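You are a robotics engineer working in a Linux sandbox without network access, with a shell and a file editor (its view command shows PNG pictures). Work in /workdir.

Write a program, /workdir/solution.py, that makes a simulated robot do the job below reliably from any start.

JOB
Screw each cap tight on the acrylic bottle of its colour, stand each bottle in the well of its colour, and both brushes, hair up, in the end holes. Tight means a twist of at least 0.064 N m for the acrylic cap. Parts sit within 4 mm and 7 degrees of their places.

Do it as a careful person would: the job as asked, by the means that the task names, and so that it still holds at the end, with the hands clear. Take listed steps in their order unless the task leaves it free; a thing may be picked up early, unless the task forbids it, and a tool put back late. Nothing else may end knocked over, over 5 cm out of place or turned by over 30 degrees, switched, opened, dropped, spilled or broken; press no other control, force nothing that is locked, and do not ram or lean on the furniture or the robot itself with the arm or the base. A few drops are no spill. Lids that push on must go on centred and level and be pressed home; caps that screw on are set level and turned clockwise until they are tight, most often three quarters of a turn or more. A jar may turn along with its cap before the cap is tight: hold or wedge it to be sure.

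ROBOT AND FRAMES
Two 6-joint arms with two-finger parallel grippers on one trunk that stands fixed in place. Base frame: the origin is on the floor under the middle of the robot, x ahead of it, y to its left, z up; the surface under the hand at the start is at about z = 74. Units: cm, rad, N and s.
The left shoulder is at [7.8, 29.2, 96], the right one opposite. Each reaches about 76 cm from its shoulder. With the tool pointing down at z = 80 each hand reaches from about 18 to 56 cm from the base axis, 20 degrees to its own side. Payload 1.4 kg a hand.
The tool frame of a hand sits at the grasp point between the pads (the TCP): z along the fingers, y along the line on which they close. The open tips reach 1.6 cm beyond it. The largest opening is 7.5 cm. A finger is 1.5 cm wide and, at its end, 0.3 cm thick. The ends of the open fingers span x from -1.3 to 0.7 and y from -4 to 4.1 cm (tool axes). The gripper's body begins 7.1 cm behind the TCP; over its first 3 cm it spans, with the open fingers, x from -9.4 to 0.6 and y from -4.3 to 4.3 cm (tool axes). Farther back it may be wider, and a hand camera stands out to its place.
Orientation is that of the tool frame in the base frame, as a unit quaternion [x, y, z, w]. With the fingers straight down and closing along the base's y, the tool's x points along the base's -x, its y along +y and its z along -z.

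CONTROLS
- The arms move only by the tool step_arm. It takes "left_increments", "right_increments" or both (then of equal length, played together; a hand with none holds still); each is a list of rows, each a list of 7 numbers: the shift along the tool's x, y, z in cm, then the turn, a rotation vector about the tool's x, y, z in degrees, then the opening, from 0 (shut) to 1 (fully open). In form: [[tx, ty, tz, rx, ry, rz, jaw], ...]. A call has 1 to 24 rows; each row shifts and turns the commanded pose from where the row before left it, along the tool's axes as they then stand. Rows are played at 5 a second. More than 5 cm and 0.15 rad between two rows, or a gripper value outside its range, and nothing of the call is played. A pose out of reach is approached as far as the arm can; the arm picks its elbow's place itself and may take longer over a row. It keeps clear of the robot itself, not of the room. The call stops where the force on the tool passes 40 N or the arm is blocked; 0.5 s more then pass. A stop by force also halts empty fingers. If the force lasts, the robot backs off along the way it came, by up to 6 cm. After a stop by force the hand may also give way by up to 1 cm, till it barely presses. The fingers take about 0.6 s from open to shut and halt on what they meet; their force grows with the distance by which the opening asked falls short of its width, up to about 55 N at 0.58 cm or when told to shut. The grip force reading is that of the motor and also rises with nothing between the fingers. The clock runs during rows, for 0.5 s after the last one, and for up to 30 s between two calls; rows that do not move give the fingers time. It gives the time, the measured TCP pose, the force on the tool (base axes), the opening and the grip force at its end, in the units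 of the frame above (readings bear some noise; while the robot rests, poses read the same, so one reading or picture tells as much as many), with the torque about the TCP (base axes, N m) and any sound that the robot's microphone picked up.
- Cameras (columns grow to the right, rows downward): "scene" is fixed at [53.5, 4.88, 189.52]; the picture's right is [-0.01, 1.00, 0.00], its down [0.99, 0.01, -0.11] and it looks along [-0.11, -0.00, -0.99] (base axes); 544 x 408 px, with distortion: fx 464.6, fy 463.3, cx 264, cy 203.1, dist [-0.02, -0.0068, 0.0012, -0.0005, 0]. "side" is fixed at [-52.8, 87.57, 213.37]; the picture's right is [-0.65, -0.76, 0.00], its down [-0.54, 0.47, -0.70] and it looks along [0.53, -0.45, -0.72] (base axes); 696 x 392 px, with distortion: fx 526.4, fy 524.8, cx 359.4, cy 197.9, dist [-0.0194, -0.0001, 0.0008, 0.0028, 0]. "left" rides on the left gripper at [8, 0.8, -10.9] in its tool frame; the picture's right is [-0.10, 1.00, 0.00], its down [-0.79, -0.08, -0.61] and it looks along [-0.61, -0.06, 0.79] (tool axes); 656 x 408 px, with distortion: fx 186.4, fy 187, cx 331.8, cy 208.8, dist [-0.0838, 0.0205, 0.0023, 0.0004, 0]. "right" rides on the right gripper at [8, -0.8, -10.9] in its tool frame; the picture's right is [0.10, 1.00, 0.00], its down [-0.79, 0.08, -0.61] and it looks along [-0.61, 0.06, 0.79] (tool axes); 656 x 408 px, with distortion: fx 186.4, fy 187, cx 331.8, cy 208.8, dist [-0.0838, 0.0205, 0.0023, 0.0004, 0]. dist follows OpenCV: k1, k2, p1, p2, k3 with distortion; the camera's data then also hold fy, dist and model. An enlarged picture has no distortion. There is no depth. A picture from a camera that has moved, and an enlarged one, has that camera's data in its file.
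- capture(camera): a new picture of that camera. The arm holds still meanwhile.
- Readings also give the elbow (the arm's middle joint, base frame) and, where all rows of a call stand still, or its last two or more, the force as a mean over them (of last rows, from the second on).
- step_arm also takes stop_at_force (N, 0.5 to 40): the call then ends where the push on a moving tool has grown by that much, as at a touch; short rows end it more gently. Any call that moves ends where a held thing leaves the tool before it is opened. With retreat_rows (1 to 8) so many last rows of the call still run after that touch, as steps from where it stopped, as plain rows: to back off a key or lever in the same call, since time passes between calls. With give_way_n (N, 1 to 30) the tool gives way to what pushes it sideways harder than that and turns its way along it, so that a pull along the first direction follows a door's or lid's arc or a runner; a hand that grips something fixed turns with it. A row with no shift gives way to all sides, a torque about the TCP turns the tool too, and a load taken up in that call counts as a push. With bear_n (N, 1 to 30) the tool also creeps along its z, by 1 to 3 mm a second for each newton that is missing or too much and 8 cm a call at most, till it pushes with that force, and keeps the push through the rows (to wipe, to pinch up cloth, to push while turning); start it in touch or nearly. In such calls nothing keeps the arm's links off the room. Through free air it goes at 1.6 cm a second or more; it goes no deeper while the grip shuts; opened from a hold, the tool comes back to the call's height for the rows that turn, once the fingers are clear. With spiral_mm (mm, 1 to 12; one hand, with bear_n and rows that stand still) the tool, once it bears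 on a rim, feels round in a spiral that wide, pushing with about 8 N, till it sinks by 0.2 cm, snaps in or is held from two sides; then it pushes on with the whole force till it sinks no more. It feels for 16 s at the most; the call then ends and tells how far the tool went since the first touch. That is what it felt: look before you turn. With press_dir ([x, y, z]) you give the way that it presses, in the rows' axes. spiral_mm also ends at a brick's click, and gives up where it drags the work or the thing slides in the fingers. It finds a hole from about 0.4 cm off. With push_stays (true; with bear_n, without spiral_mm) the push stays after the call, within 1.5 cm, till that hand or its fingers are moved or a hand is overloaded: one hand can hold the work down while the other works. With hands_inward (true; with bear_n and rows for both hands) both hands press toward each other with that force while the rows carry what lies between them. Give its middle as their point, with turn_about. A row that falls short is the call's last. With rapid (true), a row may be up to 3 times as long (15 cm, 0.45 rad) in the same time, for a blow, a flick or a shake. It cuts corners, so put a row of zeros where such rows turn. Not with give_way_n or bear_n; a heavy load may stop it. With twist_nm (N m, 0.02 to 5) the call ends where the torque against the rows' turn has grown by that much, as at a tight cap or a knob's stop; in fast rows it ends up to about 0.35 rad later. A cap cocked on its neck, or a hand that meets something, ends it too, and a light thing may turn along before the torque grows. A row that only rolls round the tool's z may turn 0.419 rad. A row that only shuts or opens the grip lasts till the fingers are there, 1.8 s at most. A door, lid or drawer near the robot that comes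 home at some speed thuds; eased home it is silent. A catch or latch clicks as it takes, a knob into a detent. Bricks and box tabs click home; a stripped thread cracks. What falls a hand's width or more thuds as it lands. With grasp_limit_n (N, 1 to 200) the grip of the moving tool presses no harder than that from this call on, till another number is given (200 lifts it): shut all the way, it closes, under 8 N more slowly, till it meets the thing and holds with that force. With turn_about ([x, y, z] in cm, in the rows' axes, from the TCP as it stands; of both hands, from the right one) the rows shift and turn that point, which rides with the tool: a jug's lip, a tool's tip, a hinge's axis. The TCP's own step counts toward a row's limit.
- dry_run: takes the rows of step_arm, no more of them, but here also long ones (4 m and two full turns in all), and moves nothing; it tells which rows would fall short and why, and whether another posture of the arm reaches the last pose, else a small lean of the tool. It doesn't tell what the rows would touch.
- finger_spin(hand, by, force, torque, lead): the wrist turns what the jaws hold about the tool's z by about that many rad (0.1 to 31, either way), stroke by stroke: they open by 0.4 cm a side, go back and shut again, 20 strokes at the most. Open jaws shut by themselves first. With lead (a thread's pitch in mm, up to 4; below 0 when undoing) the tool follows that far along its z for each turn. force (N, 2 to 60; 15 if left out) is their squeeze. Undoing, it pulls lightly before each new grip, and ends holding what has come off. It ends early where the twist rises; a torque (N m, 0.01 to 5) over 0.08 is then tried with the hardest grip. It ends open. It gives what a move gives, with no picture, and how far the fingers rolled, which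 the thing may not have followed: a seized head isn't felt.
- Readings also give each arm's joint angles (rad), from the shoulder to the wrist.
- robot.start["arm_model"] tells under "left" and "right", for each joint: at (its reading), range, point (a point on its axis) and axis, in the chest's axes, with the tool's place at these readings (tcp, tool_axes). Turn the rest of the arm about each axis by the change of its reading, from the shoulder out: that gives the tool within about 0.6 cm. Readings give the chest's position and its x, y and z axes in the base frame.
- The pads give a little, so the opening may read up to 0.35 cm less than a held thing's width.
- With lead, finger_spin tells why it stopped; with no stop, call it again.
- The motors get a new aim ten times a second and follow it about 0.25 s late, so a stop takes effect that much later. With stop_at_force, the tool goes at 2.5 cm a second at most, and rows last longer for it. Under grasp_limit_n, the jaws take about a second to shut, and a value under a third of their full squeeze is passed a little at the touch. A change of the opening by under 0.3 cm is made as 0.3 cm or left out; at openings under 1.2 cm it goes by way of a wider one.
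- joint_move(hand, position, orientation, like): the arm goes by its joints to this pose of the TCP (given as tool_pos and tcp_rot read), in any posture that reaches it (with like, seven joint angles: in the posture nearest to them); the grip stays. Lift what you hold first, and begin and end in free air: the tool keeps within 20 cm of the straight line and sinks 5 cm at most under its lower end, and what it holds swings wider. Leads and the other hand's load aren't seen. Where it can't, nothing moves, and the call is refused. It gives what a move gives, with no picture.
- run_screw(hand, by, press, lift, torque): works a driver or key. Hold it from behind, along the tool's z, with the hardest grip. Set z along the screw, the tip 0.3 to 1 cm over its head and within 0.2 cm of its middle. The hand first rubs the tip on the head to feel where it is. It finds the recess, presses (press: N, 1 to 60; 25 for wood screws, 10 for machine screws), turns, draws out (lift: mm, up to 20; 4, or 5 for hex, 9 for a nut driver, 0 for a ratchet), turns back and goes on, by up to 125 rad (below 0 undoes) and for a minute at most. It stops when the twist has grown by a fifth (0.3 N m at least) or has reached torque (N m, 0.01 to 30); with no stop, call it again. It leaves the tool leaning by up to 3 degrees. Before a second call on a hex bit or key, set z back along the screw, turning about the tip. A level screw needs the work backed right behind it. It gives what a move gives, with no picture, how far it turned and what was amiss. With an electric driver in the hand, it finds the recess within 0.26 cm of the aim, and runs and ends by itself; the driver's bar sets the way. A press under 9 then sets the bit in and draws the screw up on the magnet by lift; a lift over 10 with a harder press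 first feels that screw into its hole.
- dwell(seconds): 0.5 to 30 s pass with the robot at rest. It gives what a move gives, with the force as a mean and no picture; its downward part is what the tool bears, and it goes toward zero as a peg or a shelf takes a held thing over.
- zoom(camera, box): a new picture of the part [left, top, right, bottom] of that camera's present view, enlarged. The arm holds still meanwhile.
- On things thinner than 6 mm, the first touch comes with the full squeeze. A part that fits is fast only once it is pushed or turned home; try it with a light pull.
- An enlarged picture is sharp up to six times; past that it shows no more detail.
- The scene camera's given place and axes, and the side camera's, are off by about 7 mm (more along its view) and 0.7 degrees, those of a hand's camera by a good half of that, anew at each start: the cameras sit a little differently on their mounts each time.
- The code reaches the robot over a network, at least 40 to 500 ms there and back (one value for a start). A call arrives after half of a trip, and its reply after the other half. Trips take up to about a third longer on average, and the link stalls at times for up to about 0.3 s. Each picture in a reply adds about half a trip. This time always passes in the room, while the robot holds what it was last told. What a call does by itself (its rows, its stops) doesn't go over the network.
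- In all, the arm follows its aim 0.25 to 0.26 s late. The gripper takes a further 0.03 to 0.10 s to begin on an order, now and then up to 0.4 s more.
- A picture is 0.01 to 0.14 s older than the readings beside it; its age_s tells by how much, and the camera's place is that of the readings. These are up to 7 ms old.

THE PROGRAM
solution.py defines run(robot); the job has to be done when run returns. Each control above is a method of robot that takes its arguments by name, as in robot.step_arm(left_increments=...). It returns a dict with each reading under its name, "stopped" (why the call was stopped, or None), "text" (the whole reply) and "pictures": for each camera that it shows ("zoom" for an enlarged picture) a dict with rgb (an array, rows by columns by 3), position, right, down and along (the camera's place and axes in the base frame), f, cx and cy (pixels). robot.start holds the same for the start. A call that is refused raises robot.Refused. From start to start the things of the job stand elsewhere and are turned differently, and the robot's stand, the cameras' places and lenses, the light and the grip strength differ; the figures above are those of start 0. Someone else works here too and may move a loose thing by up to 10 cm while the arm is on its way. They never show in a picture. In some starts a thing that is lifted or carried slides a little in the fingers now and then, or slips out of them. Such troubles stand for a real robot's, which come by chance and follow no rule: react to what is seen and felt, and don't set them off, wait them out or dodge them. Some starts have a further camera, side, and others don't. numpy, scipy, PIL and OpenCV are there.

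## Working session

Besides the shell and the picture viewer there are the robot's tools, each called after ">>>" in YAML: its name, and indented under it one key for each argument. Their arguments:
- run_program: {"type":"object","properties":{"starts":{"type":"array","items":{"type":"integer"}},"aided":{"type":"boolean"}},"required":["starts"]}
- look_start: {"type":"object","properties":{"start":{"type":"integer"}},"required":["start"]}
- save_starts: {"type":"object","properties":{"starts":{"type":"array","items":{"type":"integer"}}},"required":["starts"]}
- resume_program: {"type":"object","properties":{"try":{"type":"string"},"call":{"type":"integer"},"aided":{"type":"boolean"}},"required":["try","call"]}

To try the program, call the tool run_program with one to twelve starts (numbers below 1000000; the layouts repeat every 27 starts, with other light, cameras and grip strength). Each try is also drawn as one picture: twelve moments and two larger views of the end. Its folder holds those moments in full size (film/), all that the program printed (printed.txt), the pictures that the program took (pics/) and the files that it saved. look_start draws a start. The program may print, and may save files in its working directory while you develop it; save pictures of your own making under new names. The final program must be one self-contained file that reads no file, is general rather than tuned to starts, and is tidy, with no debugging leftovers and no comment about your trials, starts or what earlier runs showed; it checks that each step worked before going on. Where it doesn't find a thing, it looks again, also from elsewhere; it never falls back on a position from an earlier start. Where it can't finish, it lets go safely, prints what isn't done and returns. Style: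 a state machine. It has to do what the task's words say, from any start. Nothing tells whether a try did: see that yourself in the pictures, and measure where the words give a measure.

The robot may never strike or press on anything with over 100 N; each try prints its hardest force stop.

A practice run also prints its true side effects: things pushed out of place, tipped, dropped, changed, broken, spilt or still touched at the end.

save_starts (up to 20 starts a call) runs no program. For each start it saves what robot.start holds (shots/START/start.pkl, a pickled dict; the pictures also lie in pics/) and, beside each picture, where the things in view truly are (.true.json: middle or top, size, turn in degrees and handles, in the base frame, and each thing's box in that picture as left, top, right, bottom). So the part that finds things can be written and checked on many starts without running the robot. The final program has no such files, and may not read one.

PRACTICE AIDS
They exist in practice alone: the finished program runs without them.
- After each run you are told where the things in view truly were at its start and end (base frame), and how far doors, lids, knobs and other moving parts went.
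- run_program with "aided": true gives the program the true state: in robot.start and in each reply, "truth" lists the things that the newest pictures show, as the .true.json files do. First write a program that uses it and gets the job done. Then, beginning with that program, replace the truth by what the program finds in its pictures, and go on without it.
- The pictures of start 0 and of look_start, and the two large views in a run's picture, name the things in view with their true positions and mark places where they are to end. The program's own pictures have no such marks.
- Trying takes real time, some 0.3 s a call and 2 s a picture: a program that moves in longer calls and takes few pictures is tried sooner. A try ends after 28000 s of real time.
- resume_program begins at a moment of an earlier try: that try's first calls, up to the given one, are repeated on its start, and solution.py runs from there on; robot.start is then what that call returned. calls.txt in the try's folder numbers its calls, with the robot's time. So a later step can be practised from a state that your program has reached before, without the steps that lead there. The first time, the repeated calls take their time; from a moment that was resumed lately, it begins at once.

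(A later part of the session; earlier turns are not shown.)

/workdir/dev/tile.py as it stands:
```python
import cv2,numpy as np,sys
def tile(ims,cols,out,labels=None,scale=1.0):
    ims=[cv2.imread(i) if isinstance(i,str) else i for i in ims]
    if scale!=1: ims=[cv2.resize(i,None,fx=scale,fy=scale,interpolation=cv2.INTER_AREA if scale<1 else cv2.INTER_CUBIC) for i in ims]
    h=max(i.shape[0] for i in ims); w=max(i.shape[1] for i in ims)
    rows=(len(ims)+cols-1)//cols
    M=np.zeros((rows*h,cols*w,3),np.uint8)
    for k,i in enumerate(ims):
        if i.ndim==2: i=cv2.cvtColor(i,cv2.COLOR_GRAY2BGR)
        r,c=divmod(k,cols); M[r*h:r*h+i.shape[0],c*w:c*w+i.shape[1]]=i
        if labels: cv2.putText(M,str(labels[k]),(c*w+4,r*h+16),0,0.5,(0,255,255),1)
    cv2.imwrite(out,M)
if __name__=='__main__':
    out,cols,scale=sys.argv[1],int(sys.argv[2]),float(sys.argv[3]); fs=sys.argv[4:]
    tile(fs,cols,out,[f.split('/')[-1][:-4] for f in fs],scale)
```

>>> run_program:
  starts: [0]
  aided: true

```text
start 0: the program ran to its end; ended at 175 s after 101 calls; force stops 0; side effects: none; picture: runs/009_start0/film.png
truly, at the start (base frame, cm): acrylic bottle middle [39.0, -31.0, 79.0], turned 178.0 degrees; acrylic bottle middle [55.5, 17.2, 79.0], turned -157.0 degrees; acrylic bottle middle [32.7, -36.3, 79.0], turned 143.0 degrees; acrylic bottle middle [39.6, 49.9, 75.7], turned 176.0 degrees; acrylic bottle middle [47.3, 35.9, 79.0], turned 0.0 degrees; shader brush middle [31.0, 3.3, 76.3], turned -1.0 degrees; shader brush middle [35.8, 3.3, 76.3], turned -1.0 degrees; acrylic cap middle [60.1, 22.9, 75.5], turned 9.0 degrees; acrylic cap middle [34.0, -20.2, 75.6], turned 165.0 degrees; acrylic cap middle [40.3, 18.3, 75.6], turned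 125.0 degrees; acrylic cap middle [49.6, -29.9, 75.6], turned 10.0 degrees; acrylic cap middle [54.3, -5.1, 75.6], turned -61.0 degrees; painting board middle [43.0, 3.0, 75.1], turned -90.0 degrees; paint stand middle [47.6, 3.0, 77.9], turned -90.0 degrees
truly, at the end (base frame, cm): acrylic bottle middle [39.0, -31.0, 79.0], turned 178.0 degrees; acrylic bottle middle [55.5, 17.2, 79.0], turned -157.0 degrees; acrylic bottle middle [32.7, -36.3, 79.0], turned 143.0 degrees; acrylic bottle middle [39.6, 49.9, 75.7], turned 176.0 degrees; acrylic bottle middle [47.0, 35.2, 79.0], turned -32.0 degrees; shader brush middle [31.0, 3.3, 76.3], turned -1.0 degrees; shader brush middle [35.8, 3.3, 76.3], turned -1.0 degrees; acrylic cap middle [60.1, 22.9, 75.5], turned 9.0 degrees; acrylic cap middle [34.0, -20.2, 75.6], turned 165.0 degrees; acrylic cap middle [47.0, 35.2, 83.9], turned 57.0 degrees; acrylic cap middle [49.6, -29.9, 75.6], turned 10.0 degrees; acrylic cap middle [54.3, -5.1, 75.6], turned -61.0 degrees; paint stand middle [47.6, 3.0, 77.9], turned -90.0 degrees; painting board middle [43.0, 3.0, 75.1], turned -90.0 degrees
```

```bash
cd /workdir; D=$(ls -d runs/*/ | tail -1); tail -n +10 ${D}log.txt | cut -c1-600; python3 dev/tile.py view/a.png 4 .7 $(ls ${D}pics/*zoom.png | tail -9)
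```

```text
right True pred err [ 0.05 -0.61 -0.35] [-0.9   1.14  1.29] rms 0.03
right True pred err [ 0.1  -0.18  0.19] [-0.18 -0.25 -0.27] rms 0.29
right True pred err [ 0.08 -0.06 -0.22] [-0.16 -0.46  0.14] rms 0.54
right True pred err [-0.12 -0.09 -0.14] [-0.08 -0.13 -0.25] rms 0.63
right True pred err [ 0.13 -0.09 -0.17] [0.08 0.08 0.02] rms 0.71
right True pred err [0.18 0.02 0.1 ] [-0.24 -0.1   0.02] rms 0.77
right True pred err [-0.06 -0.02 -0.05] [0.04 0.05 0.03] rms 0.74
right True pred err [ 0.05 -0.06  0.03] [-0.02  0.1  -0.16] rms 0.73
right [-0.2   0.25  0.4   0.62 -0.93 -0.89] [ 0.36 -0.18 -0.05] [-0.57 -0.41 -0.23  0.07 -0.01] [ 0.1  -0.12  0.04]
   settle 0.05
   settle 0.03
grip [40.21 18.36 76.79] {'stopped': None, 't': 70.6, 'left_ft_force': [0.7, 0.4, 0.1], 'left_mean force': [-0.52, 0.17, -0.66], 'left_moment': [-0.07, 0.0, 0.05], 'left_finger_gap': 2.71, 'left_gripper_force': 14.4}
     cap ([40.3, 18.3, 75.7], 126.0, 0) bottle ([55.5, 17.2, 79.0], -157.0, 0)
   settle 0.04
above [47.27 35.88 85.99] 
     cap ([47.3, 35.8, 84.7], 126.0, 1) bottle ([47.3, 35.9, 79.0], 0.0, 0)
down [47.32 35.85 85.83] {'stopped': "stopped in row 3 (left hand): the force on the tool changed by as much as was asked; the commanded pose now lies on the row's line, as far along as the tool got", 't': 80.9, 'left_ft_force': [-0.7, 0.3, -0.7], 'left_moment': [-0.01, 0.05, -0.04], 'left_finger_gap': 2.71, 'left_gripper_force': 14.3, 'stopped in row 3 (left hand)': "the force on the tool changed by as much as was asked; the commanded pose now lies on the row's line, as far along as the tool got"}
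     cap ([47.4, 35.8, 84.6], 126.0, 1) bottle ([47.3, 35.9, 79.0], 0.0, 0)
bear [47.03 35.96 85.46] {'stopped': None, 't': 82.7, 'left_ft_force': [5.9, 0.9, 10.3], 'left_mean force': [0.72, 0.78, 5.55], 'left_moment': [0.01, 0.16, -0.01], 'left_finger_gap': 2.71, 'left_gripper_force': 14.0}
     cap ([47.1, 35.9, 84.4], 126.0, 1) bottle ([47.1, 36.0, 79.1], 0.0, 3)
spin [47.03 36.5  84.37] {'stopped': 'the arm has no room for the strokes', 't': 120.1, 'left_ft_force': [5.8, 1.3, 0.0], 'left_moment': [-0.03, 0.04, 0.02], 'left_finger_gap': 2.71, 'left_gripper_force': 12.1, 'fingers rolled': 1.222, 'strokes': 5}
     cap ([46.9, 36.1, 84.0], 58.0, 1) bottle ([46.8, 36.1, 79.0], -31.0, 1)
_gripper_force: 0.1
right_joint angles: [-1.574, 0.052, 0.0, 1.655, 1.431, 1.566, -0.01]
right_elbow: [6.0, -33.39, 122.38]
chest position: [0.01, -0.0, 96.0]
chest axes: [[1.0, 0.0, 0.0], [0.0, 1.0, 0.0], [0.0, 0.0, 1.0]]
fingers rolled: 1.222
strokes: 5
stopped: the arm has no room for the strokes
spin [47.23 35.7  83.95] {'stopped': 'the arm has no room for the strokes', 't': 145.6, 'left_ft_force': [6.6, 0.7, 0.7], 'left_moment': [-0.06, 0.02, 0.03], 'left_finger_gap': 2.73, 'left_gripper_force': 12.8, 'fingers rolled': 0.052, 'strokes': 3}
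     cap ([47.2, 35.6, 84.0], 60.0, 3) bottle ([47.0, 35.6, 79.1], -29.0, 3)
_gripper_force: 0.1
right_joint angles: [-1.574, 0.051, 0.0, 1.655, 1.431, 1.566, -0.01]
right_elbow: [6.0, -33.39, 122.38]
chest position: [0.01, -0.0, 96.0]
chest axes: [[1.0, 0.0, 0.0], [0.0, 1.0, 0.0], [0.0, 0.0, 1.0]]
fingers rolled: 0.052
strokes: 3
stopped: the arm has no room for the strokes
spin [46.71 34.86 83.21] {'stopped': 'the arm has no room for the strokes', 't': 169.8, 'left_ft_force': [6.1, 0.5, -1.0], 'left_moment': [-0.03, 0.02, 0.06], 'left_finger_gap': 3.13, 'left_gripper_force': 12.8, 'fingers rolled': 0.052, 'strokes': 3}
     cap ([46.8, 35.4, 84.0], 57.0, 1) bottle ([46.9, 35.3, 79.0], -32.0, 1)
_gripper_force: 0.0
right_joint angles: [-1.574, 0.051, 0.0, 1.655, 1.431, 1.566, -0.01]
right_elbow: [6.0, -33.39, 122.38]
chest position: [0.01, -0.0, 96.0]
chest axes: [[1.0, 0.0, 0.0], [0.0, 1.0, 0.0], [0.0, 0.0, 1.0]]
fingers rolled: 0.052
strokes: 3
stopped: the arm has no room for the strokes
up [47.31 35.9  90.03] 
     cap ([47.0, 35.2, 83.9], 57.0, 0) bottle ([47.0, 35.2, 79.0], -32.0, 0)
```

View /workdir/view/a.png

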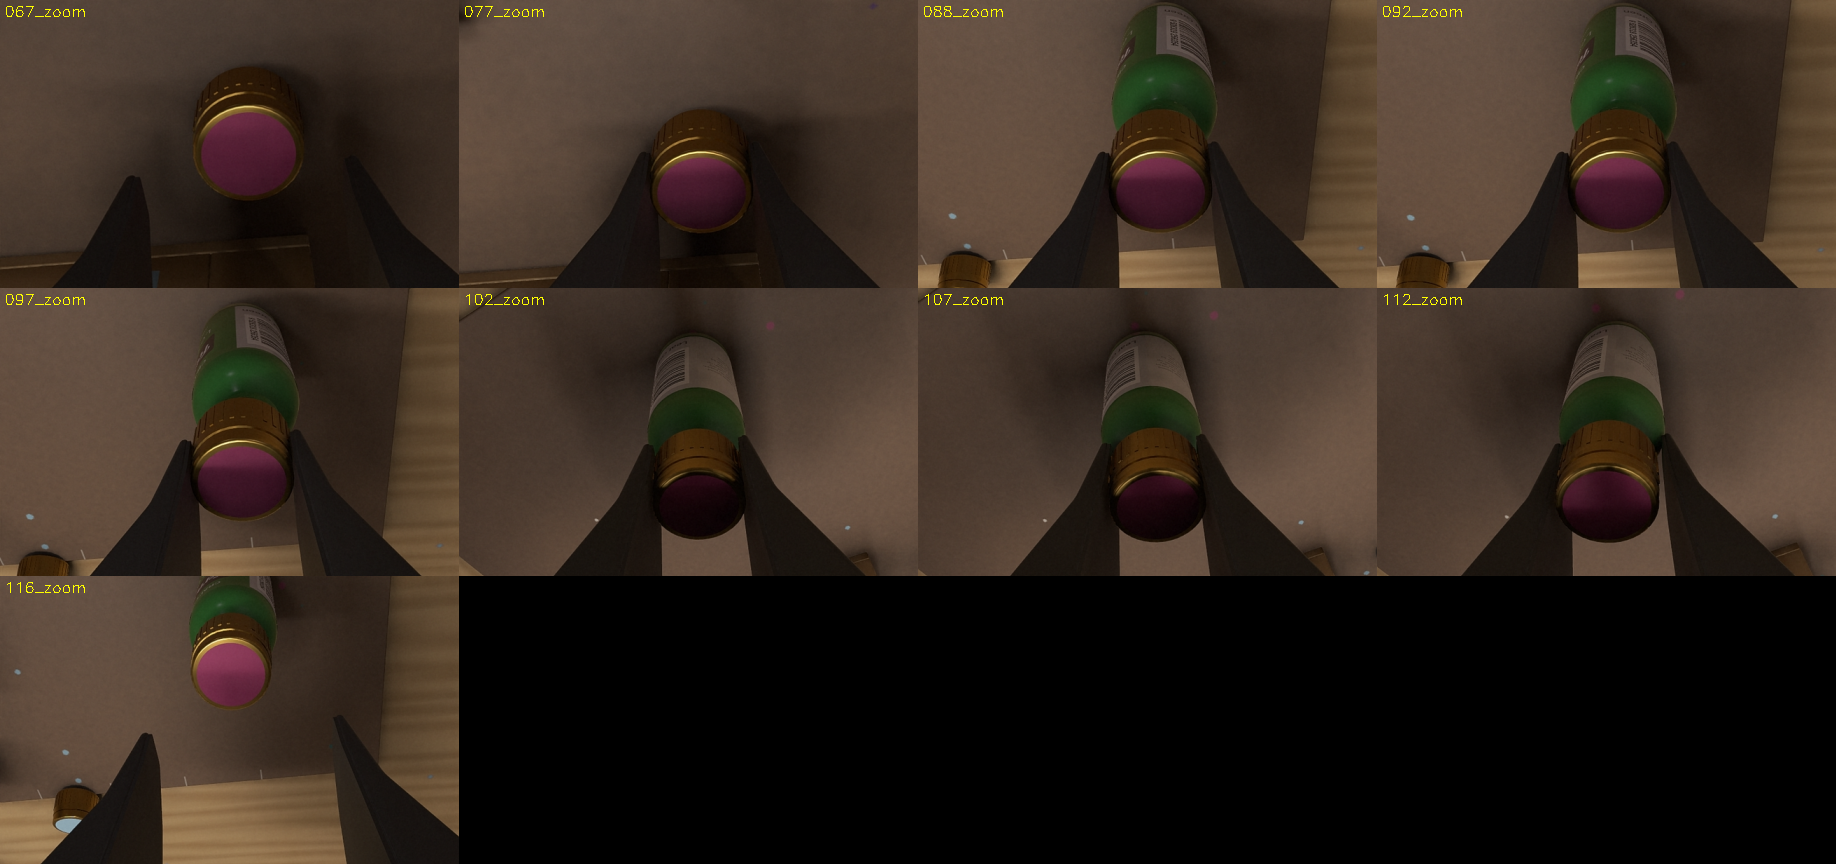

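```bash
cd /workdir; ls -la . parts dev runs; wc -l parts/*
```

```text
.:
total 76
drwxr-xr-x 10 agent agent  4096 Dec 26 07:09 .
drwxr-xr-x 22 root  root   4096 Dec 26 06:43 ..
drwxr-xr-x  2 agent agent  4096 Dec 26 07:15 __pycache__
drwxr-xr-x  2 agent agent  4096 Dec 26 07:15 dev
drwxr-xr-x  2 agent agent  4096 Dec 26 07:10 parts
drwxr-xr-x  2 agent agent  4096 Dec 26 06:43 pics
drwxr-xr-x 11 agent agent  4096 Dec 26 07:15 runs
drwxr-xr-x 42 agent agent  4096 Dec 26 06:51 shots
-rw-r--r--  1 agent agent 29138 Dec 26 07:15 solution.py
drwxr-xr-x  3 agent agent  4096 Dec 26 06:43 start0
drwxr-xr-x  2 agent agent  4096 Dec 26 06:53 view

dev:
total 106680
drwxr-xr-x  2 agent agent      4096 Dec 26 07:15 .
drwxr-xr-x 10 agent agent      4096 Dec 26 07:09 ..
-rw-r--r--  1 agent agent      1704 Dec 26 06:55 base.py
-rwxr-xr-x  1 agent agent       389 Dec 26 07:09 build.sh
-rw-r--r--  1 agent agent 109134961 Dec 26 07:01 cal0.pkl
-rw-r--r--  1 agent agent      2842 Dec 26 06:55 exp1.py
-rw-r--r--  1 agent agent      1567 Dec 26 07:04 exp2.py
-rw-r--r--  1 agent agent       843 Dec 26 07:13 exp3.py
-rw-r--r--  1 agent agent      1103 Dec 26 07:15 exp4.py
-rw-r--r--  1 agent agent      6012 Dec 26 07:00 fit0.py
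-rw-r--r--  1 agent agent      2225 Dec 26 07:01 fit1.py
-rw-r--r--  1 agent agent      1959 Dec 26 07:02 fit2.py
-rw-r--r--  1 agent agent      1591 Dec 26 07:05 grid.py
-rw-r--r--  1 agent agent      2563 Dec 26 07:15 harness.py
-rw-r--r--  1 agent agent     25468 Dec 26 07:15 lib.py
-rw-r--r--  1 agent agent       515 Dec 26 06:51 mont.py
-rw-r--r--  1 agent agent       505 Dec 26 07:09 t_stand.py
-rw-r--r--  1 agent agent       856 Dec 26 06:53 tile.py
-rw-r--r--  1 agent agent       816 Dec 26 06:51 truth.py

parts:
total 48
drwxr-xr-x  2 agent agent 4096 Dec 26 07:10 .
drwxr-xr-x 10 agent agent 4096 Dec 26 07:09 ..
-rw-r--r--  1 agent agent  274 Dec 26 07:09 00_head.py
-rw-r--r--  1 agent agent 4345 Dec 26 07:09 10_geometry.py
-rw-r--r--  1 agent agent 7223 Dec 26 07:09 20_pictures.py
-rw-r--r--  1 agent agent 4989 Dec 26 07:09 30_stand.py
-rw-r--r--  1 agent agent 8634 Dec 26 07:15 40_arm.py

runs:
total 44
drwxr-xr-x 11 agent agent 4096 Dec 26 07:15 .
drwxr-xr-x 10 agent agent 4096 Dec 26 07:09 ..
drwxr-xr-x  3 agent agent 4096 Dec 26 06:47 002_start1
drwxr-xr-x  4 agent agent 4096 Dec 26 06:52 004_start0
drwxr-xr-x  4 agent agent 4096 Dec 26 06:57 005_start0
drwxr-xr-x  4 agent agent 4096 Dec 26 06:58 005_start1
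drwxr-xr-x  4 agent agent 4096 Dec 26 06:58 005_start7
drwxr-xr-x  4 agent agent 4096 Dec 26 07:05 006_start0
drwxr-xr-x  4 agent agent 4096 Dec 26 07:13 007_start0
drwxr-xr-x  4 agent agent 4096 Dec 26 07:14 008_start0
drwxr-xr-x  4 agent agent 4096 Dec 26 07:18 009_start0
   14 parts/00_head.py
  124 parts/10_geometry.py
  142 parts/20_pictures.py
   97 parts/30_stand.py
  180 parts/40_arm.py
  557 total
```

```bash
cd /workdir; cat parts/00_head.py parts/10_geometry.py parts/20_pictures.py
```

```text
"""Paint stand job."""
from dataclasses import dataclass

import cv2
import numpy as np
from scipy.optimize import least_squares
from scipy.spatial.transform import Rotation

TABLE_Z, BOARD_Z = 74.0, 74.6


class Trouble(Exception):
    """A step did not go as planned."""

# ---------------------------------------------------------------- geometry

UP = np.array([0.0, 0.0, 1.0])
TOOL_DOWN = np.diag([-1.0, 1.0, -1.0])


def unit(v):
    v = np.asarray(v, float)
    return v / np.maximum(np.linalg.norm(v, axis=-1, keepdims=True), 1e-9)


def dot(a, b):
    return (a * b).sum(-1)


def norm(v):
    return np.linalg.norm(v, axis=-1)


def apply(rotation, v):
    return (rotation @ np.asarray(v, float)[..., None])[..., 0]


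def inverse(rotation):
    return np.swapaxes(rotation, -1, -2)


def about(axis, angle):
    """Rotations by the given angles about axis 0, 1 or 2."""
    c, s = np.cos(angle), np.sin(angle)
    i, j = (axis + 1) % 3, (axis + 2) % 3
    out = np.zeros(np.shape(angle) + (3, 3))
    out[..., axis, axis] = 1
    out[..., i, i] = out[..., j, j] = c
    out[..., i, j], out[..., j, i] = -s, s
    return out


def from_vector(v):
    return Rotation.from_rotvec(v).as_matrix()


def to_vector(rotation):
    return Rotation.from_matrix(rotation).as_rotvec()


def angle_between(a, b):
    return np.arctan2(norm(np.cross(a, b)), dot(a, b))


def turn_onto(a, b):
    """The shortest rotation that takes direction a to direction b."""
    return from_vector(unit(np.cross(a, b)) * angle_between(a, b)[..., None])


def across(axis):
    """Two unit vectors at right angles to an axis and to each other."""
    first = unit(np.cross(axis, np.where(np.abs(axis[..., 2:]) > 0.9, [1.0, 0, 0], UP)))
    return first, np.cross(axis, first)


def tool_axes(heading, lean):
    """Tool axes with level jaws, leaning from straight down toward a heading."""
    return about(2, heading) @ about(1, -np.asarray(lean, float)) @ TOOL_DOWN


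def grid(*ranges):
    """All combinations of the given values, one array for each range."""
    return [a.ravel() for a in np.meshgrid(*ranges, indexing="ij")]


def degrees(first, last, step):
    return np.radians(np.arange(first, last + step / 2, step))


# -------------------------------------------------------------- kinematics

JOINT_LOW = np.array([-2.583, -1.536, 0.40, -1.536, 0.25, -2.059])
JOINT_HIGH = np.array([3.019, 2.059, 3.054, 1.536, 2.89, 2.059])
SHOULDER_OUT, UPPER_ARM, WRIST_LINK = 2.0, 26.4, 7.4
FOREARM = np.array([24.5, 0.0, 6.0])
WRIST_TO_TCP = np.array([4.4, 0.0, 16.63])


def arm_root(side):
    return np.array([6.0, 30.0 * side, 96.0])


def forward(side, q):
    """The ideal arm: TCP, tool axes, and the places of shoulder, elbow and both wrist joints."""
    q = np.moveaxis(np.asarray(q, float), -1, 0)
    plane = about(2, -side * q[0])
    shoulder = arm_root(side) + apply(plane, [SHOULDER_OUT, 0, 0])
    elbow = shoulder + apply(plane @ about(1, q[1]), [0, 0, UPPER_ARM])
    pitch = elbow + apply(plane @ about(1, q[1] + q[2] - np.pi / 2), FOREARM)
    link = plane @ about(1, q[1] + q[2] + q[3] - np.pi)
    wrist = pitch + apply(link, [0, 0, -WRIST_LINK])
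    axes = link @ about(0, side * (q[4] - np.pi / 2)) @ about(2, side * q[5]) @ TOOL_DOWN
    return wrist + apply(axes, WRIST_TO_TCP), axes, (shoulder, elbow, pitch, wrist)


def backward(side, tcp, axes):
    """Joint angles of the ideal arm for a tool pose; NaN where it is too far away."""
    wrist = tcp - apply(axes, WRIST_TO_TCP) - arm_root(side)
    heading = np.arctan2(wrist[..., 1], wrist[..., 0])
    m = about(2, -heading) @ axes @ TOOL_DOWN
    swing = np.arcsin(np.clip(-m[..., 1, 2], -1, 1))
    pitch = np.arctan2(m[..., 0, 2], m[..., 2, 2])
    roll = np.arctan2(m[..., 1, 0], m[..., 1, 1])
    out = np.hypot(wrist[..., 0], wrist[..., 1]) - SHOULDER_OUT + WRIST_LINK * np.sin(pitch)
    high = wrist[..., 2] + WRIST_LINK * np.cos(pitch)
    forearm = norm(FOREARM)
    cosine = (out ** 2 + high ** 2 - UPPER_ARM ** 2 - forearm ** 2) / (2 * UPPER_ARM * forearm)
    bend = np.arccos(np.where(np.abs(cosine) <= 1, cosine, np.nan))
    shoulder = np.arctan2(out, high) - np.arctan2(forearm * np.sin(bend), UPPER_ARM + forearm * cosine)
    elbow = bend + np.arctan2(FOREARM[2], FOREARM[0])
    return np.stack([-side * heading, shoulder, elbow, pitch + np.pi - shoulder - elbow,
                     side * swing + np.pi / 2, side * roll], -1)


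def joint_room(q):
    """How far the nearest joint is from its end; negative where a pose can't be reached."""
    return np.nan_to_num(np.minimum(q - JOINT_LOW, JOINT_HIGH - q).min(-1), nan=-1.0)

# ---------------------------------------------------------------- pictures


class View:
    """A picture together with the best known pose of its camera."""

    def __init__(self, picture, place=None, axes=None):
        self.rgb = picture["rgb"]
        self.size = np.array(self.rgb.shape[1::-1])
        self.focal = np.array([picture["f"], picture.get("fy", picture["f"])])
        self.centre = np.array([picture["cx"], picture["cy"]])
        self.dist = picture.get("dist")
        self.stated_place = np.array(picture["position"], float)
        self.stated_axes = Rotation.from_matrix(
            np.stack([picture["right"], picture["down"], picture["along"]], 1)).as_matrix()
        self.place = self.stated_place if place is None else place
        self.axes = self.stated_axes if axes is None else axes
        self.hidden = None

    def project(self, points):
        local = (points - self.place) @ self.axes
        xy = local[..., :2] / np.maximum(local[..., 2:], 0.1)
        if self.dist is not None:
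            k1, k2, p1, p2 = self.dist[:4]
            x, y = xy[..., 0], xy[..., 1]
            rr = np.minimum(x * x + y * y, 9.0)
            radial = 1 + k1 * rr + k2 * rr * rr
            xy = np.stack([x * radial + 2 * p1 * x * y + p2 * (rr + 2 * x * x),
                           y * radial + 2 * p2 * x * y + p1 * (rr + 2 * y * y)], -1)
        return self.centre + self.focal * xy

    def on_level(self, pixels, z):
        """Where the rays through pixels of an undistorted picture meet the level z."""
        xy = (np.asarray(pixels, float) - self.centre) / self.focal
        rays = np.concatenate([xy, np.ones_like(xy[..., :1])], -1) @ self.axes.T
        return self.place + rays * (z - self.place[2]) / np.minimum(rays[..., 2:], -1e-3)

    def shows(self, pixels, border=2):
        inside = np.all((pixels >= border) & (pixels <= self.size - 1 - border), -1)
        return inside if self.hidden is None else inside & (sample(self.hidden, pixels) < 0.5)

    def scale_at(self, point):
        """Pixels to the centimetre at a point."""
        return self.focal[0] / max((point - self.place) @ self.axes[:, 2], 1.0)

    def smooth(self, blur):
        return cv2.GaussianBlur(np.sqrt(self.rgb.astype(np.float32) + 4), (0, 0), blur)


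def sample(image, pixels):
    """Interpolated values of an image at an array of pixel positions."""
    flat = np.clip(np.asarray(pixels, np.float32).reshape(-1, 2), -1e4, 1e4)
    padded = np.concatenate([flat, np.zeros((-len(flat) % 256, 2), np.float32)]).reshape(-1, 256, 2)
    values = cv2.remap(image, padded, None, cv2.INTER_LINEAR, borderMode=cv2.BORDER_REPLICATE)
    return values.reshape((-1,) + image.shape[2:])[:len(flat)].reshape(np.shape(pixels)[:-1] + image.shape[2:])


def project_edges(view, points, tangents):
    """Pixels of edge points and the normals of the edges there."""
    pixels = view.project(points)
    along = unit(view.project(points + 0.01 * tangents) - pixels)
    return pixels, np.stack([-along[..., 1], along[..., 0]], -1)


def nearest_edges(image, pixels, normals, reach):
    """For each pixel, the offset along its normal to a clear nearby edge, and whether there is one."""
    steps = np.arange(-reach - 1.5, reach + 1.51, 0.5)
    profile = sample(image, pixels[:, None] + steps[:, None] * normals[:, None])
    slope = norm(profile[:, 2:] - profile[:, :-2])
    before, middle, after, steps = slope[:, :-2], slope[:, 1:-1], slope[:, 2:], steps[2:-2]
    peaks = (middle >= before) & (middle >= after)
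    merit = np.minimum(middle, 0.6) * peaks * np.exp(-0.5 * (steps / (0.6 * reach)) ** 2)
    best = np.arange(len(pixels)), merit.argmax(1)
    curve = np.minimum(before[best] - 2 * middle[best] + after[best], -1e-6)
    return steps[best[1]] + 0.25 * (before[best] - after[best]) / curve, merit[best] > 0.07


def search_outline(view, outline, guess, spread, rng, count=3000):
    """Coarse random search for the parameters at which an outline lies along edges of the picture."""
    image = view.smooth(2.0)
    gx, gy = cv2.Sobel(image, -1, 1, 0) / 8, cv2.Sobel(image, -1, 0, 1) / 8
    xx, xy, yy = dot(gx, gx), dot(gx, gy), dot(gy, gy)
    field = cv2.GaussianBlur(np.stack([xx - yy, 2 * xy], 2) / (xx + yy + 0.004)[..., None], (0, 0), 1.5)

    def merit(trials):
        points, tangents, usable = outline(trials, view)
        pixels, n = project_edges(view, points, tangents)
        f = sample(field, pixels)
        agreement = f[..., 0] * (n[..., 0] ** 2 - n[..., 1] ** 2) + 2 * f[..., 1] * n[..., 0] * n[..., 1]
        return (agreement * (usable & view.shows(pixels))).mean(-1)

    trials = guess + spread * rng.normal(size=(count, len(guess)))
    for shrink in (0.25, 0.16, 0.1, 0.07, 0.045, 0.0):
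        merits = np.concatenate([merit(part) for part in np.array_split(trials, len(trials) // 250 + 1)])
        best = trials[np.argsort(-merits)[:12]]
        trials = np.vstack([best, np.repeat(best, 30, 0) + shrink * spread * rng.normal(size=(360, len(guess)))])
    return best[0]


@dataclass
class Fit:
    values: np.ndarray
    share: float            # of the edge points in view, the part that lies on edges
    count: int              # edge points that lie on edges
    covariance: np.ndarray


def fit_outline(views, outline, guess, spread, reaches=(8, 5, 3, 3), prior=None):
    """Refine the parameters of an outline on the edges in one or more views."""
    values, prior = np.array(guess, float), guess if prior is None else prior
    nudges = np.vstack([np.zeros(len(values)), 1e-3 * np.eye(len(values))])
    for reach in reaches:
        targets, in_view = [], 0
        for view in views:
            points, tangents, usable = outline(values, view)
            pixels, normals = project_edges(view, points, tangents)
            usable = usable & view.shows(pixels, 4)
            offsets, found = nearest_edges(view.smooth(0.8 + 0.08 * reach), pixels, normals, reach)
            targets.append((view, pixels + offsets[:, None] * normals, normals, usable & found))
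            in_view += usable.sum()
        for _ in range(5):
            errors = np.concatenate([dot(view.project(outline(values + nudges, view)[0]) - edges, normals)[:, used]
                                     for view, edges, normals, used in targets], 1)
            slopes, errors = (errors[1:] - errors[0]).T / 1e-3, errors[0]
            weighted = slopes / (1 + (errors / (0.25 * reach)) ** 2)[:, None]
            information = weighted.T @ slopes + np.diag(1 / spread ** 2)
            values = values - np.linalg.solve(information, weighted.T @ errors + (values - prior) / spread ** 2)
    count = int((np.abs(errors) < 1.3).sum())
    return Fit(values, count / max(in_view, 1), count, np.linalg.inv(information))


def straight_edge(start, end, count):
    start, end = np.array(start, float), np.array(end, float)
    parts = 0.07 + 0.86 * (np.arange(count)[:, None] + 0.5) / count
    return start + parts * (end - start), np.tile(unit(end - start), (count, 1))


def level_circle(centre, radius, count):
    a = np.arange(count) * 2 * np.pi / count
    out = np.stack([np.cos(a), np.sin(a), 0 * a], 1)
    return np.array(centre) + radius * out, np.cross(UP, out)
```

```bash
cd /workdir; cat parts/30_stand.py parts/40_arm.py
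```

```text
# ------------------------------------------------------------------- stand

# The stand's own frame: x across it and away from the colour marks, y along it, z up from its foot.
STAND_HALF = np.array([3.2, 16.8])
DECK_HEIGHT, POST_HEIGHT, POST_INSIDE = 3.2, 6.6, 13.8
WELL_RADIUS, HOLE_RADIUS, ROW_X, HOLE_Y = 1.8, 0.54, 0.4, 15.3
WELL_YS = 5.4 * np.arange(-2, 3)
MARK_XS, MARK_ZS, MARK_HALF = (-2.86, -1.78), (1.32, 2.72), 1.495


def stand_edges():
    """Points on the stand's edges, with their tangents and the normals of their faces."""
    edges = []

    def frame(corners, counts, normal):
        for i in range(4):
            edges.append(straight_edge(corners[i], corners[(i + 1) % 4], counts[i % 2]) + (normal,))

    side, end = STAND_HALF
    for y in WELL_YS:
        low, high = y - MARK_HALF, y + MARK_HALF
        edges.append(level_circle([ROW_X, y, DECK_HEIGHT], WELL_RADIUS, 24) + (UP,))
        frame([[x, b, DECK_HEIGHT] for x, b in zip(np.repeat(MARK_XS, 2), (low, high, high, low))], (4, 3), UP)
        frame([[-side, b, z] for z, b in zip(np.repeat(MARK_ZS, 2), (low, high, high, low))], (4, 3), [-1, 0, 0])
    for s in (-1, 1):
        edges.append(level_circle([ROW_X, s * HOLE_Y, POST_HEIGHT], HOLE_RADIUS, 16) + (UP,))
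        frame([[x, s * y, POST_HEIGHT] for x, y in ((-side, POST_INSIDE), (side, POST_INSIDE), (side, end),
                                                    (-side, end))], (10, 6), UP)
        edges.append(straight_edge([s * side, -13, DECK_HEIGHT], [s * side, 13, DECK_HEIGHT], 24) + (UP,))
    return (np.vstack([e[0] for e in edges]), np.vstack([e[1] for e in edges]),
            np.vstack([np.tile(e[2], (len(e[0]), 1)) for e in edges]))


class Stand:
    POINTS, TANGENTS, NORMALS = stand_edges()

    def __init__(self, x, y, yaw):
        self.origin, self.yaw, self.axes = np.array([x, y, BOARD_Z]), yaw, about(2, yaw)

    def at(self, local):
        return self.origin + np.asarray(local, float) @ self.axes.T

    def local(self, points):
        return (points - self.origin) @ self.axes

    def corners(self, margin):
        x, y = STAND_HALF + margin
        return self.at(np.stack(grid([-x, x], [-y, y], [0, POST_HEIGHT]), 1))

    def outline(self, correction, view):
        """The stand's edges as a view would show them whose camera is turned and shifted by a correction."""
        points = self.at(self.POINTS)
        turn = from_vector(correction[..., :3])
        usable = dot(unit(view.place - points), self.NORMALS @ self.axes.T) > 0.2
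        moved = (points - view.place - correction[..., None, 3:]) @ turn + view.place
        return moved, self.TANGENTS @ self.axes.T @ turn, usable

    def locate_camera(self, view, spread, rng=None):
        """Correct a view's camera pose by the stand. With rng, a wide search comes first."""
        spread, guess = np.repeat(spread, 3), np.zeros(6)
        if rng is not None:
            guess = search_outline(view, self.outline, guess, spread, rng)
        fit = fit_outline([view], self.outline, guess, spread, prior=np.zeros(6))
        if fit.share < 0.62 or fit.count < 130:
            return False
        view.axes, view.place = from_vector(fit.values[:3]) @ view.axes, view.place + fit.values[3:]
        return True


def stand_candidates(view):
    """Likely poses of the stand, from a map of the view at the height of its deck."""
    cell = 0.4
    xs, ys = np.arange(0, 100, cell), np.arange(-75, 75, cell)
    ground = np.stack(np.meshgrid(xs, ys, [BOARD_Z + DECK_HEIGHT], indexing="ij"), -1)[:, :, 0]
    chart = sample(view.smooth(max(0.3, 0.35 * cell * view.scale_at(ground[125, 187]))), view.project(ground))
    chart = np.log(chart[..., 0])
    span = np.arange(-50, 51) * cell
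    u, v = np.meshgrid(span, span, indexing="ij")
    found = []
    for yaw in degrees(-88, 90, 2):
        x, y = u * np.cos(yaw) + v * np.sin(yaw), v * np.cos(yaw) - u * np.sin(yaw)
        wood = (np.abs(x) < STAND_HALF[0]) & (np.abs(y) < STAND_HALF[1])
        wells = np.hypot(x[..., None], y[..., None] - WELL_YS).min(-1) < WELL_RADIUS
        around = (np.abs(x) < STAND_HALF[0] + 2) & (np.abs(y) < STAND_HALF[1] + 2) & ~wood
        web = wood & ~wells & (np.abs(x) < 1.5)
        responses = [cv2.filter2D(chart, -1, (bright / bright.sum() - dark / dark.sum()).astype(np.float32))
                     for bright, dark in ((wood & ~wells, around & (x > 0)), (wood & ~wells, around & (x < 0)),
                                          (2 * web, wells))]
        merit = np.minimum(np.minimum(*responses[:2]), 2 * responses[2]) + responses[2]
        i, j = np.unravel_index(merit.argmax(), merit.shape)
        found.append((merit[i, j], xs[i], ys[j], yaw))
    chosen = []
    for _, x, y, yaw in sorted(found, reverse=True):
        if all(np.hypot(x - a, y - b) > 2.5 or abs(yaw - c) > 0.15 for a, b, c in chosen):
            chosen.append((x, y, yaw))
    return [Stand(x, y, yaw + flip) for x, y, yaw in chosen[:5] for flip in (0, np.pi)]

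# -------------------------------------------------------------------- arms

FULL_GAP = 7.5
JOINT_FRICTION = np.array([0.002, 0.004, 0.002, 0.009, 0.008, 0.010])    # rad by which a joint trails its aim
JOINT_SLACK = np.array([0.001, 0.0015, 0.002, 0.003, 0.003, 0.005])     # rad that count as arrived
JOINT_MARGIN = 0.04


class Camera:
    """One of the robot's cameras. `pose_of` corrects the stated pose of its pictures."""

    def __init__(self, robot, name):
        self.robot, self.name = robot, name
        self.full = View(robot.start["pictures"][name])
        self.turn, self.shift = np.eye(3), np.zeros(3)

    def pose_of(self, view):
        return view.stated_place + self.shift, self.turn @ view.stated_axes

    def present(self):
        """A view that projects as a whole picture taken now would."""
        self.full.place, self.full.axes = self.pose_of(self.full)
        return self.full

    def adopt(self, view):
        self.turn, self.shift = view.axes @ view.stated_axes.T, view.place - view.stated_place

    def zoom(self, low, high):
        size = self.full.size
        half = np.minimum(np.maximum((high - low) / 2, size / 12), size / 2)
        middle = np.clip((low + high) / 2, half, size - half)
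        box = [int(round(v)) for v in np.concatenate([middle - half, middle + half])]
        view = View(self.robot.zoom(camera=self.name, box=box)["pictures"]["zoom"])
        view.place, view.axes = self.pose_of(view)
        return view

    def look(self, points):
        """An enlarged picture that takes in the points."""
        pixels = np.clip(self.present().project(points), 0, self.full.size)
        return self.zoom(pixels.min(0), pixels.max(0))


class HandCamera(Camera):
    def __init__(self, robot, arm):
        super().__init__(robot, arm.name)
        self.arm = arm
        tcp, axes, _ = forward(arm.side, arm.q)
        self.mount_place, self.mount_axes = (self.full.place - tcp) @ axes, axes.T @ self.full.axes

    def joints_of(self, view):
        axes = view.stated_axes @ self.mount_axes.T
        return backward(self.arm.side, view.stated_place - axes @ self.mount_place, axes)

    def pose_at(self, q):
        tcp, axes = self.arm.pose(q)
        errors = self.arm.errors
        return (tcp + apply(axes, self.mount_place + errors[14:17]),
                axes @ from_vector(errors[11:14]) @ self.mount_axes)

    def pose_of(self, view):
        return self.pose_at(self.arm.q if view is self.full else self.joints_of(view))


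class Arm:
    """One arm, with a model of how its true pose differs from its readings."""

    # joint zeros, shift and tilt of the arm's foot, turn and shift of the hand camera
    ERROR_SPREAD = np.repeat([0.015, 0.03, 0.9, 0.008, 0.004, 0.35], [3, 3, 3, 2, 3, 3])

    def __init__(self, robot, name):
        self.robot, self.name, self.side = robot, name, 1 if name == "left" else -1
        self.errors = np.zeros(17)
        self.read(robot.start)
        self.aim, self.opening = self.q, self.gap
        self.camera = HandCamera(robot, self)

    def read(self, reply):
        axes = Rotation.from_quat(reply[self.name + "_tcp_rot"]).as_matrix()
        self.q = backward(self.side, np.array(reply[self.name + "_tool_pos"]), axes)
        if np.isnan(self.q).any():
            self.q = np.delete(reply[self.name + "_joint angles"], 2)
        self.gap, self.force = reply[self.name + "_finger_gap"], np.array(reply[self.name + "_ft_force"])
        return reply

    def foot(self):
        return arm_root(self.side), from_vector(np.append(self.errors[9:11], 0)), self.errors[6:9]

    def pose(self, q=None):
        """The true TCP and tool axes at joint readings."""
        tcp, axes, _ = forward(self.side, (self.q if q is None else q) + self.errors[:6])
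        root, tilt, shift = self.foot()
        return (tcp - root) @ tilt.T + root + shift, tilt @ axes

    def joints(self, tcp, axes):
        """The joint readings at which the tool truly has a pose."""
        root, tilt, shift = self.foot()
        return backward(self.side, (tcp - shift - root) @ tilt + root, tilt.T @ axes) - self.errors[:6]

    def calibrate(self, views):
        """Fit the error model to views whose true camera poses are known."""
        q = np.array([self.camera.joints_of(v) for v in views])
        places, axes = np.array([v.place for v in views]), np.array([v.axes for v in views])

        def misfit(errors):
            self.errors = errors
            place, turned = self.camera.pose_at(q)
            return np.concatenate([(place - places).ravel() / 0.06, to_vector(turned @ inverse(axes)).ravel() / 0.0025,
                                   errors / self.ERROR_SPREAD])

        result = least_squares(misfit, self.errors, x_scale=self.ERROR_SPREAD, loss="soft_l1", f_scale=2.5)
        self.errors = result.x
        return np.sqrt(np.mean(result.fun[:6 * len(views)] ** 2))

    def swing_to(self, q):
        """Go by the joints; this also makes the commanded pose known."""
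        tcp, axes, _ = forward(self.side, q)
        reply = self.read(self.robot.joint_move(
            hand=self.name, position=tcp.tolist(), orientation=Rotation.from_matrix(axes).as_quat().tolist(),
            like=np.insert(q, 2, 0).tolist()))
        self.aim = self.q if reply["stopped"] else q
        return reply

    def send(self, aims, **options):
        """Play one row for each of at most 24 joint aims."""
        tcp, axes, _ = forward(self.side, np.vstack([self.aim, aims]))
        back = inverse(axes[:-1])
        rows = np.column_stack([apply(back, np.diff(tcp, axis=0)), np.degrees(to_vector(back @ axes[1:])),
                                np.full(len(aims), self.opening / FULL_GAP)])
        reply = self.read(self.robot.step_arm(**{self.name + "_increments": rows.tolist()}, **options))
        reply["short"] = any("out of reach" in key for key in reply)
        self.aim = self.q if reply["stopped"] or reply["short"] or "bear_n" in options else aims[-1]
        return reply

    def follow(self, path, stride=3.0, **options):
        """Run along a path of joint angles, with each aim set ahead by the joint's friction."""
        path = np.vstack([self.q, path])
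        tcp, axes, _ = forward(self.side, path)
        cost = np.maximum(norm(np.diff(tcp, axis=0)) / stride,
                          norm(to_vector(inverse(axes[:-1]) @ axes[1:])) / min(0.11, 0.06 * stride))
        progress = np.concatenate([[0], np.cumsum(cost + 1e-6)])
        stations = np.linspace(0, progress[-1], int(progress[-1]) + 2)
        points = np.stack([np.interp(stations, progress, column) for column in path.T], 1)
        lead, aims = np.clip(self.aim - self.q, -JOINT_FRICTION, JOINT_FRICTION), []
        for before, point in zip(points, points[1:]):
            keen = np.minimum(np.abs(point - before) / (0.5 * JOINT_SLACK), 1)
            lead = lead + keen * (JOINT_FRICTION * np.sign(point - before) - lead)
            aims.append(point + lead)
        aims += aims[-1:] * (2 if stride > 1 and not options else 0)
        for part in np.array_split(np.array(aims), (len(aims) - 1) // 24 + 1):
            reply = self.send(part, **options)
            if reply["stopped"] or reply["short"]:
                break
        return reply

    def settle(self, q, tolerance=0.08, point=(0, 0, 0), tries=10):
        """Nudge the aim until a point of the tool rests where the joint angles q put it."""
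        for attempt in range(tries):
            if self.miss(q, point) < tolerance * (1 + attempt / tries):
                break
            error = q - self.q
            way = np.sign(error)
            slack = np.maximum(0.7 * JOINT_FRICTION - (self.aim - self.q) * way, 0) * way
            self.send((self.aim + np.where(np.abs(error) > JOINT_SLACK, 0.7 * error + slack, 0))[None])
        return self.miss(q, point)

    def miss(self, q, point):
        tcp, axes = self.pose(np.array([self.q, q]))
        shift = np.diff(tcp + apply(axes, point), axis=0)[0]
        return norm(shift * [1, 1, 0.6]) + max(0, 6 * norm(to_vector(axes[0] @ axes[1].T)) - 0.06)

    def line(self, tcp, axes, start=None, count=8):
        """Joint angles along a straight move to a pose."""
        first, turned = self.pose(start)
        parts = np.linspace(0, 1, count + 1)[1:, None]
        return self.joints(first + parts * (tcp - first), from_vector(parts * to_vector(axes @ turned.T)) @ turned)

    def grip(self, opening, force=None):
        self.opening = float(np.clip(opening, 0, FULL_GAP))
        return self.send(np.tile(self.aim, (2, 1)), **({} if force is None else {"grasp_limit_n": force}))
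```

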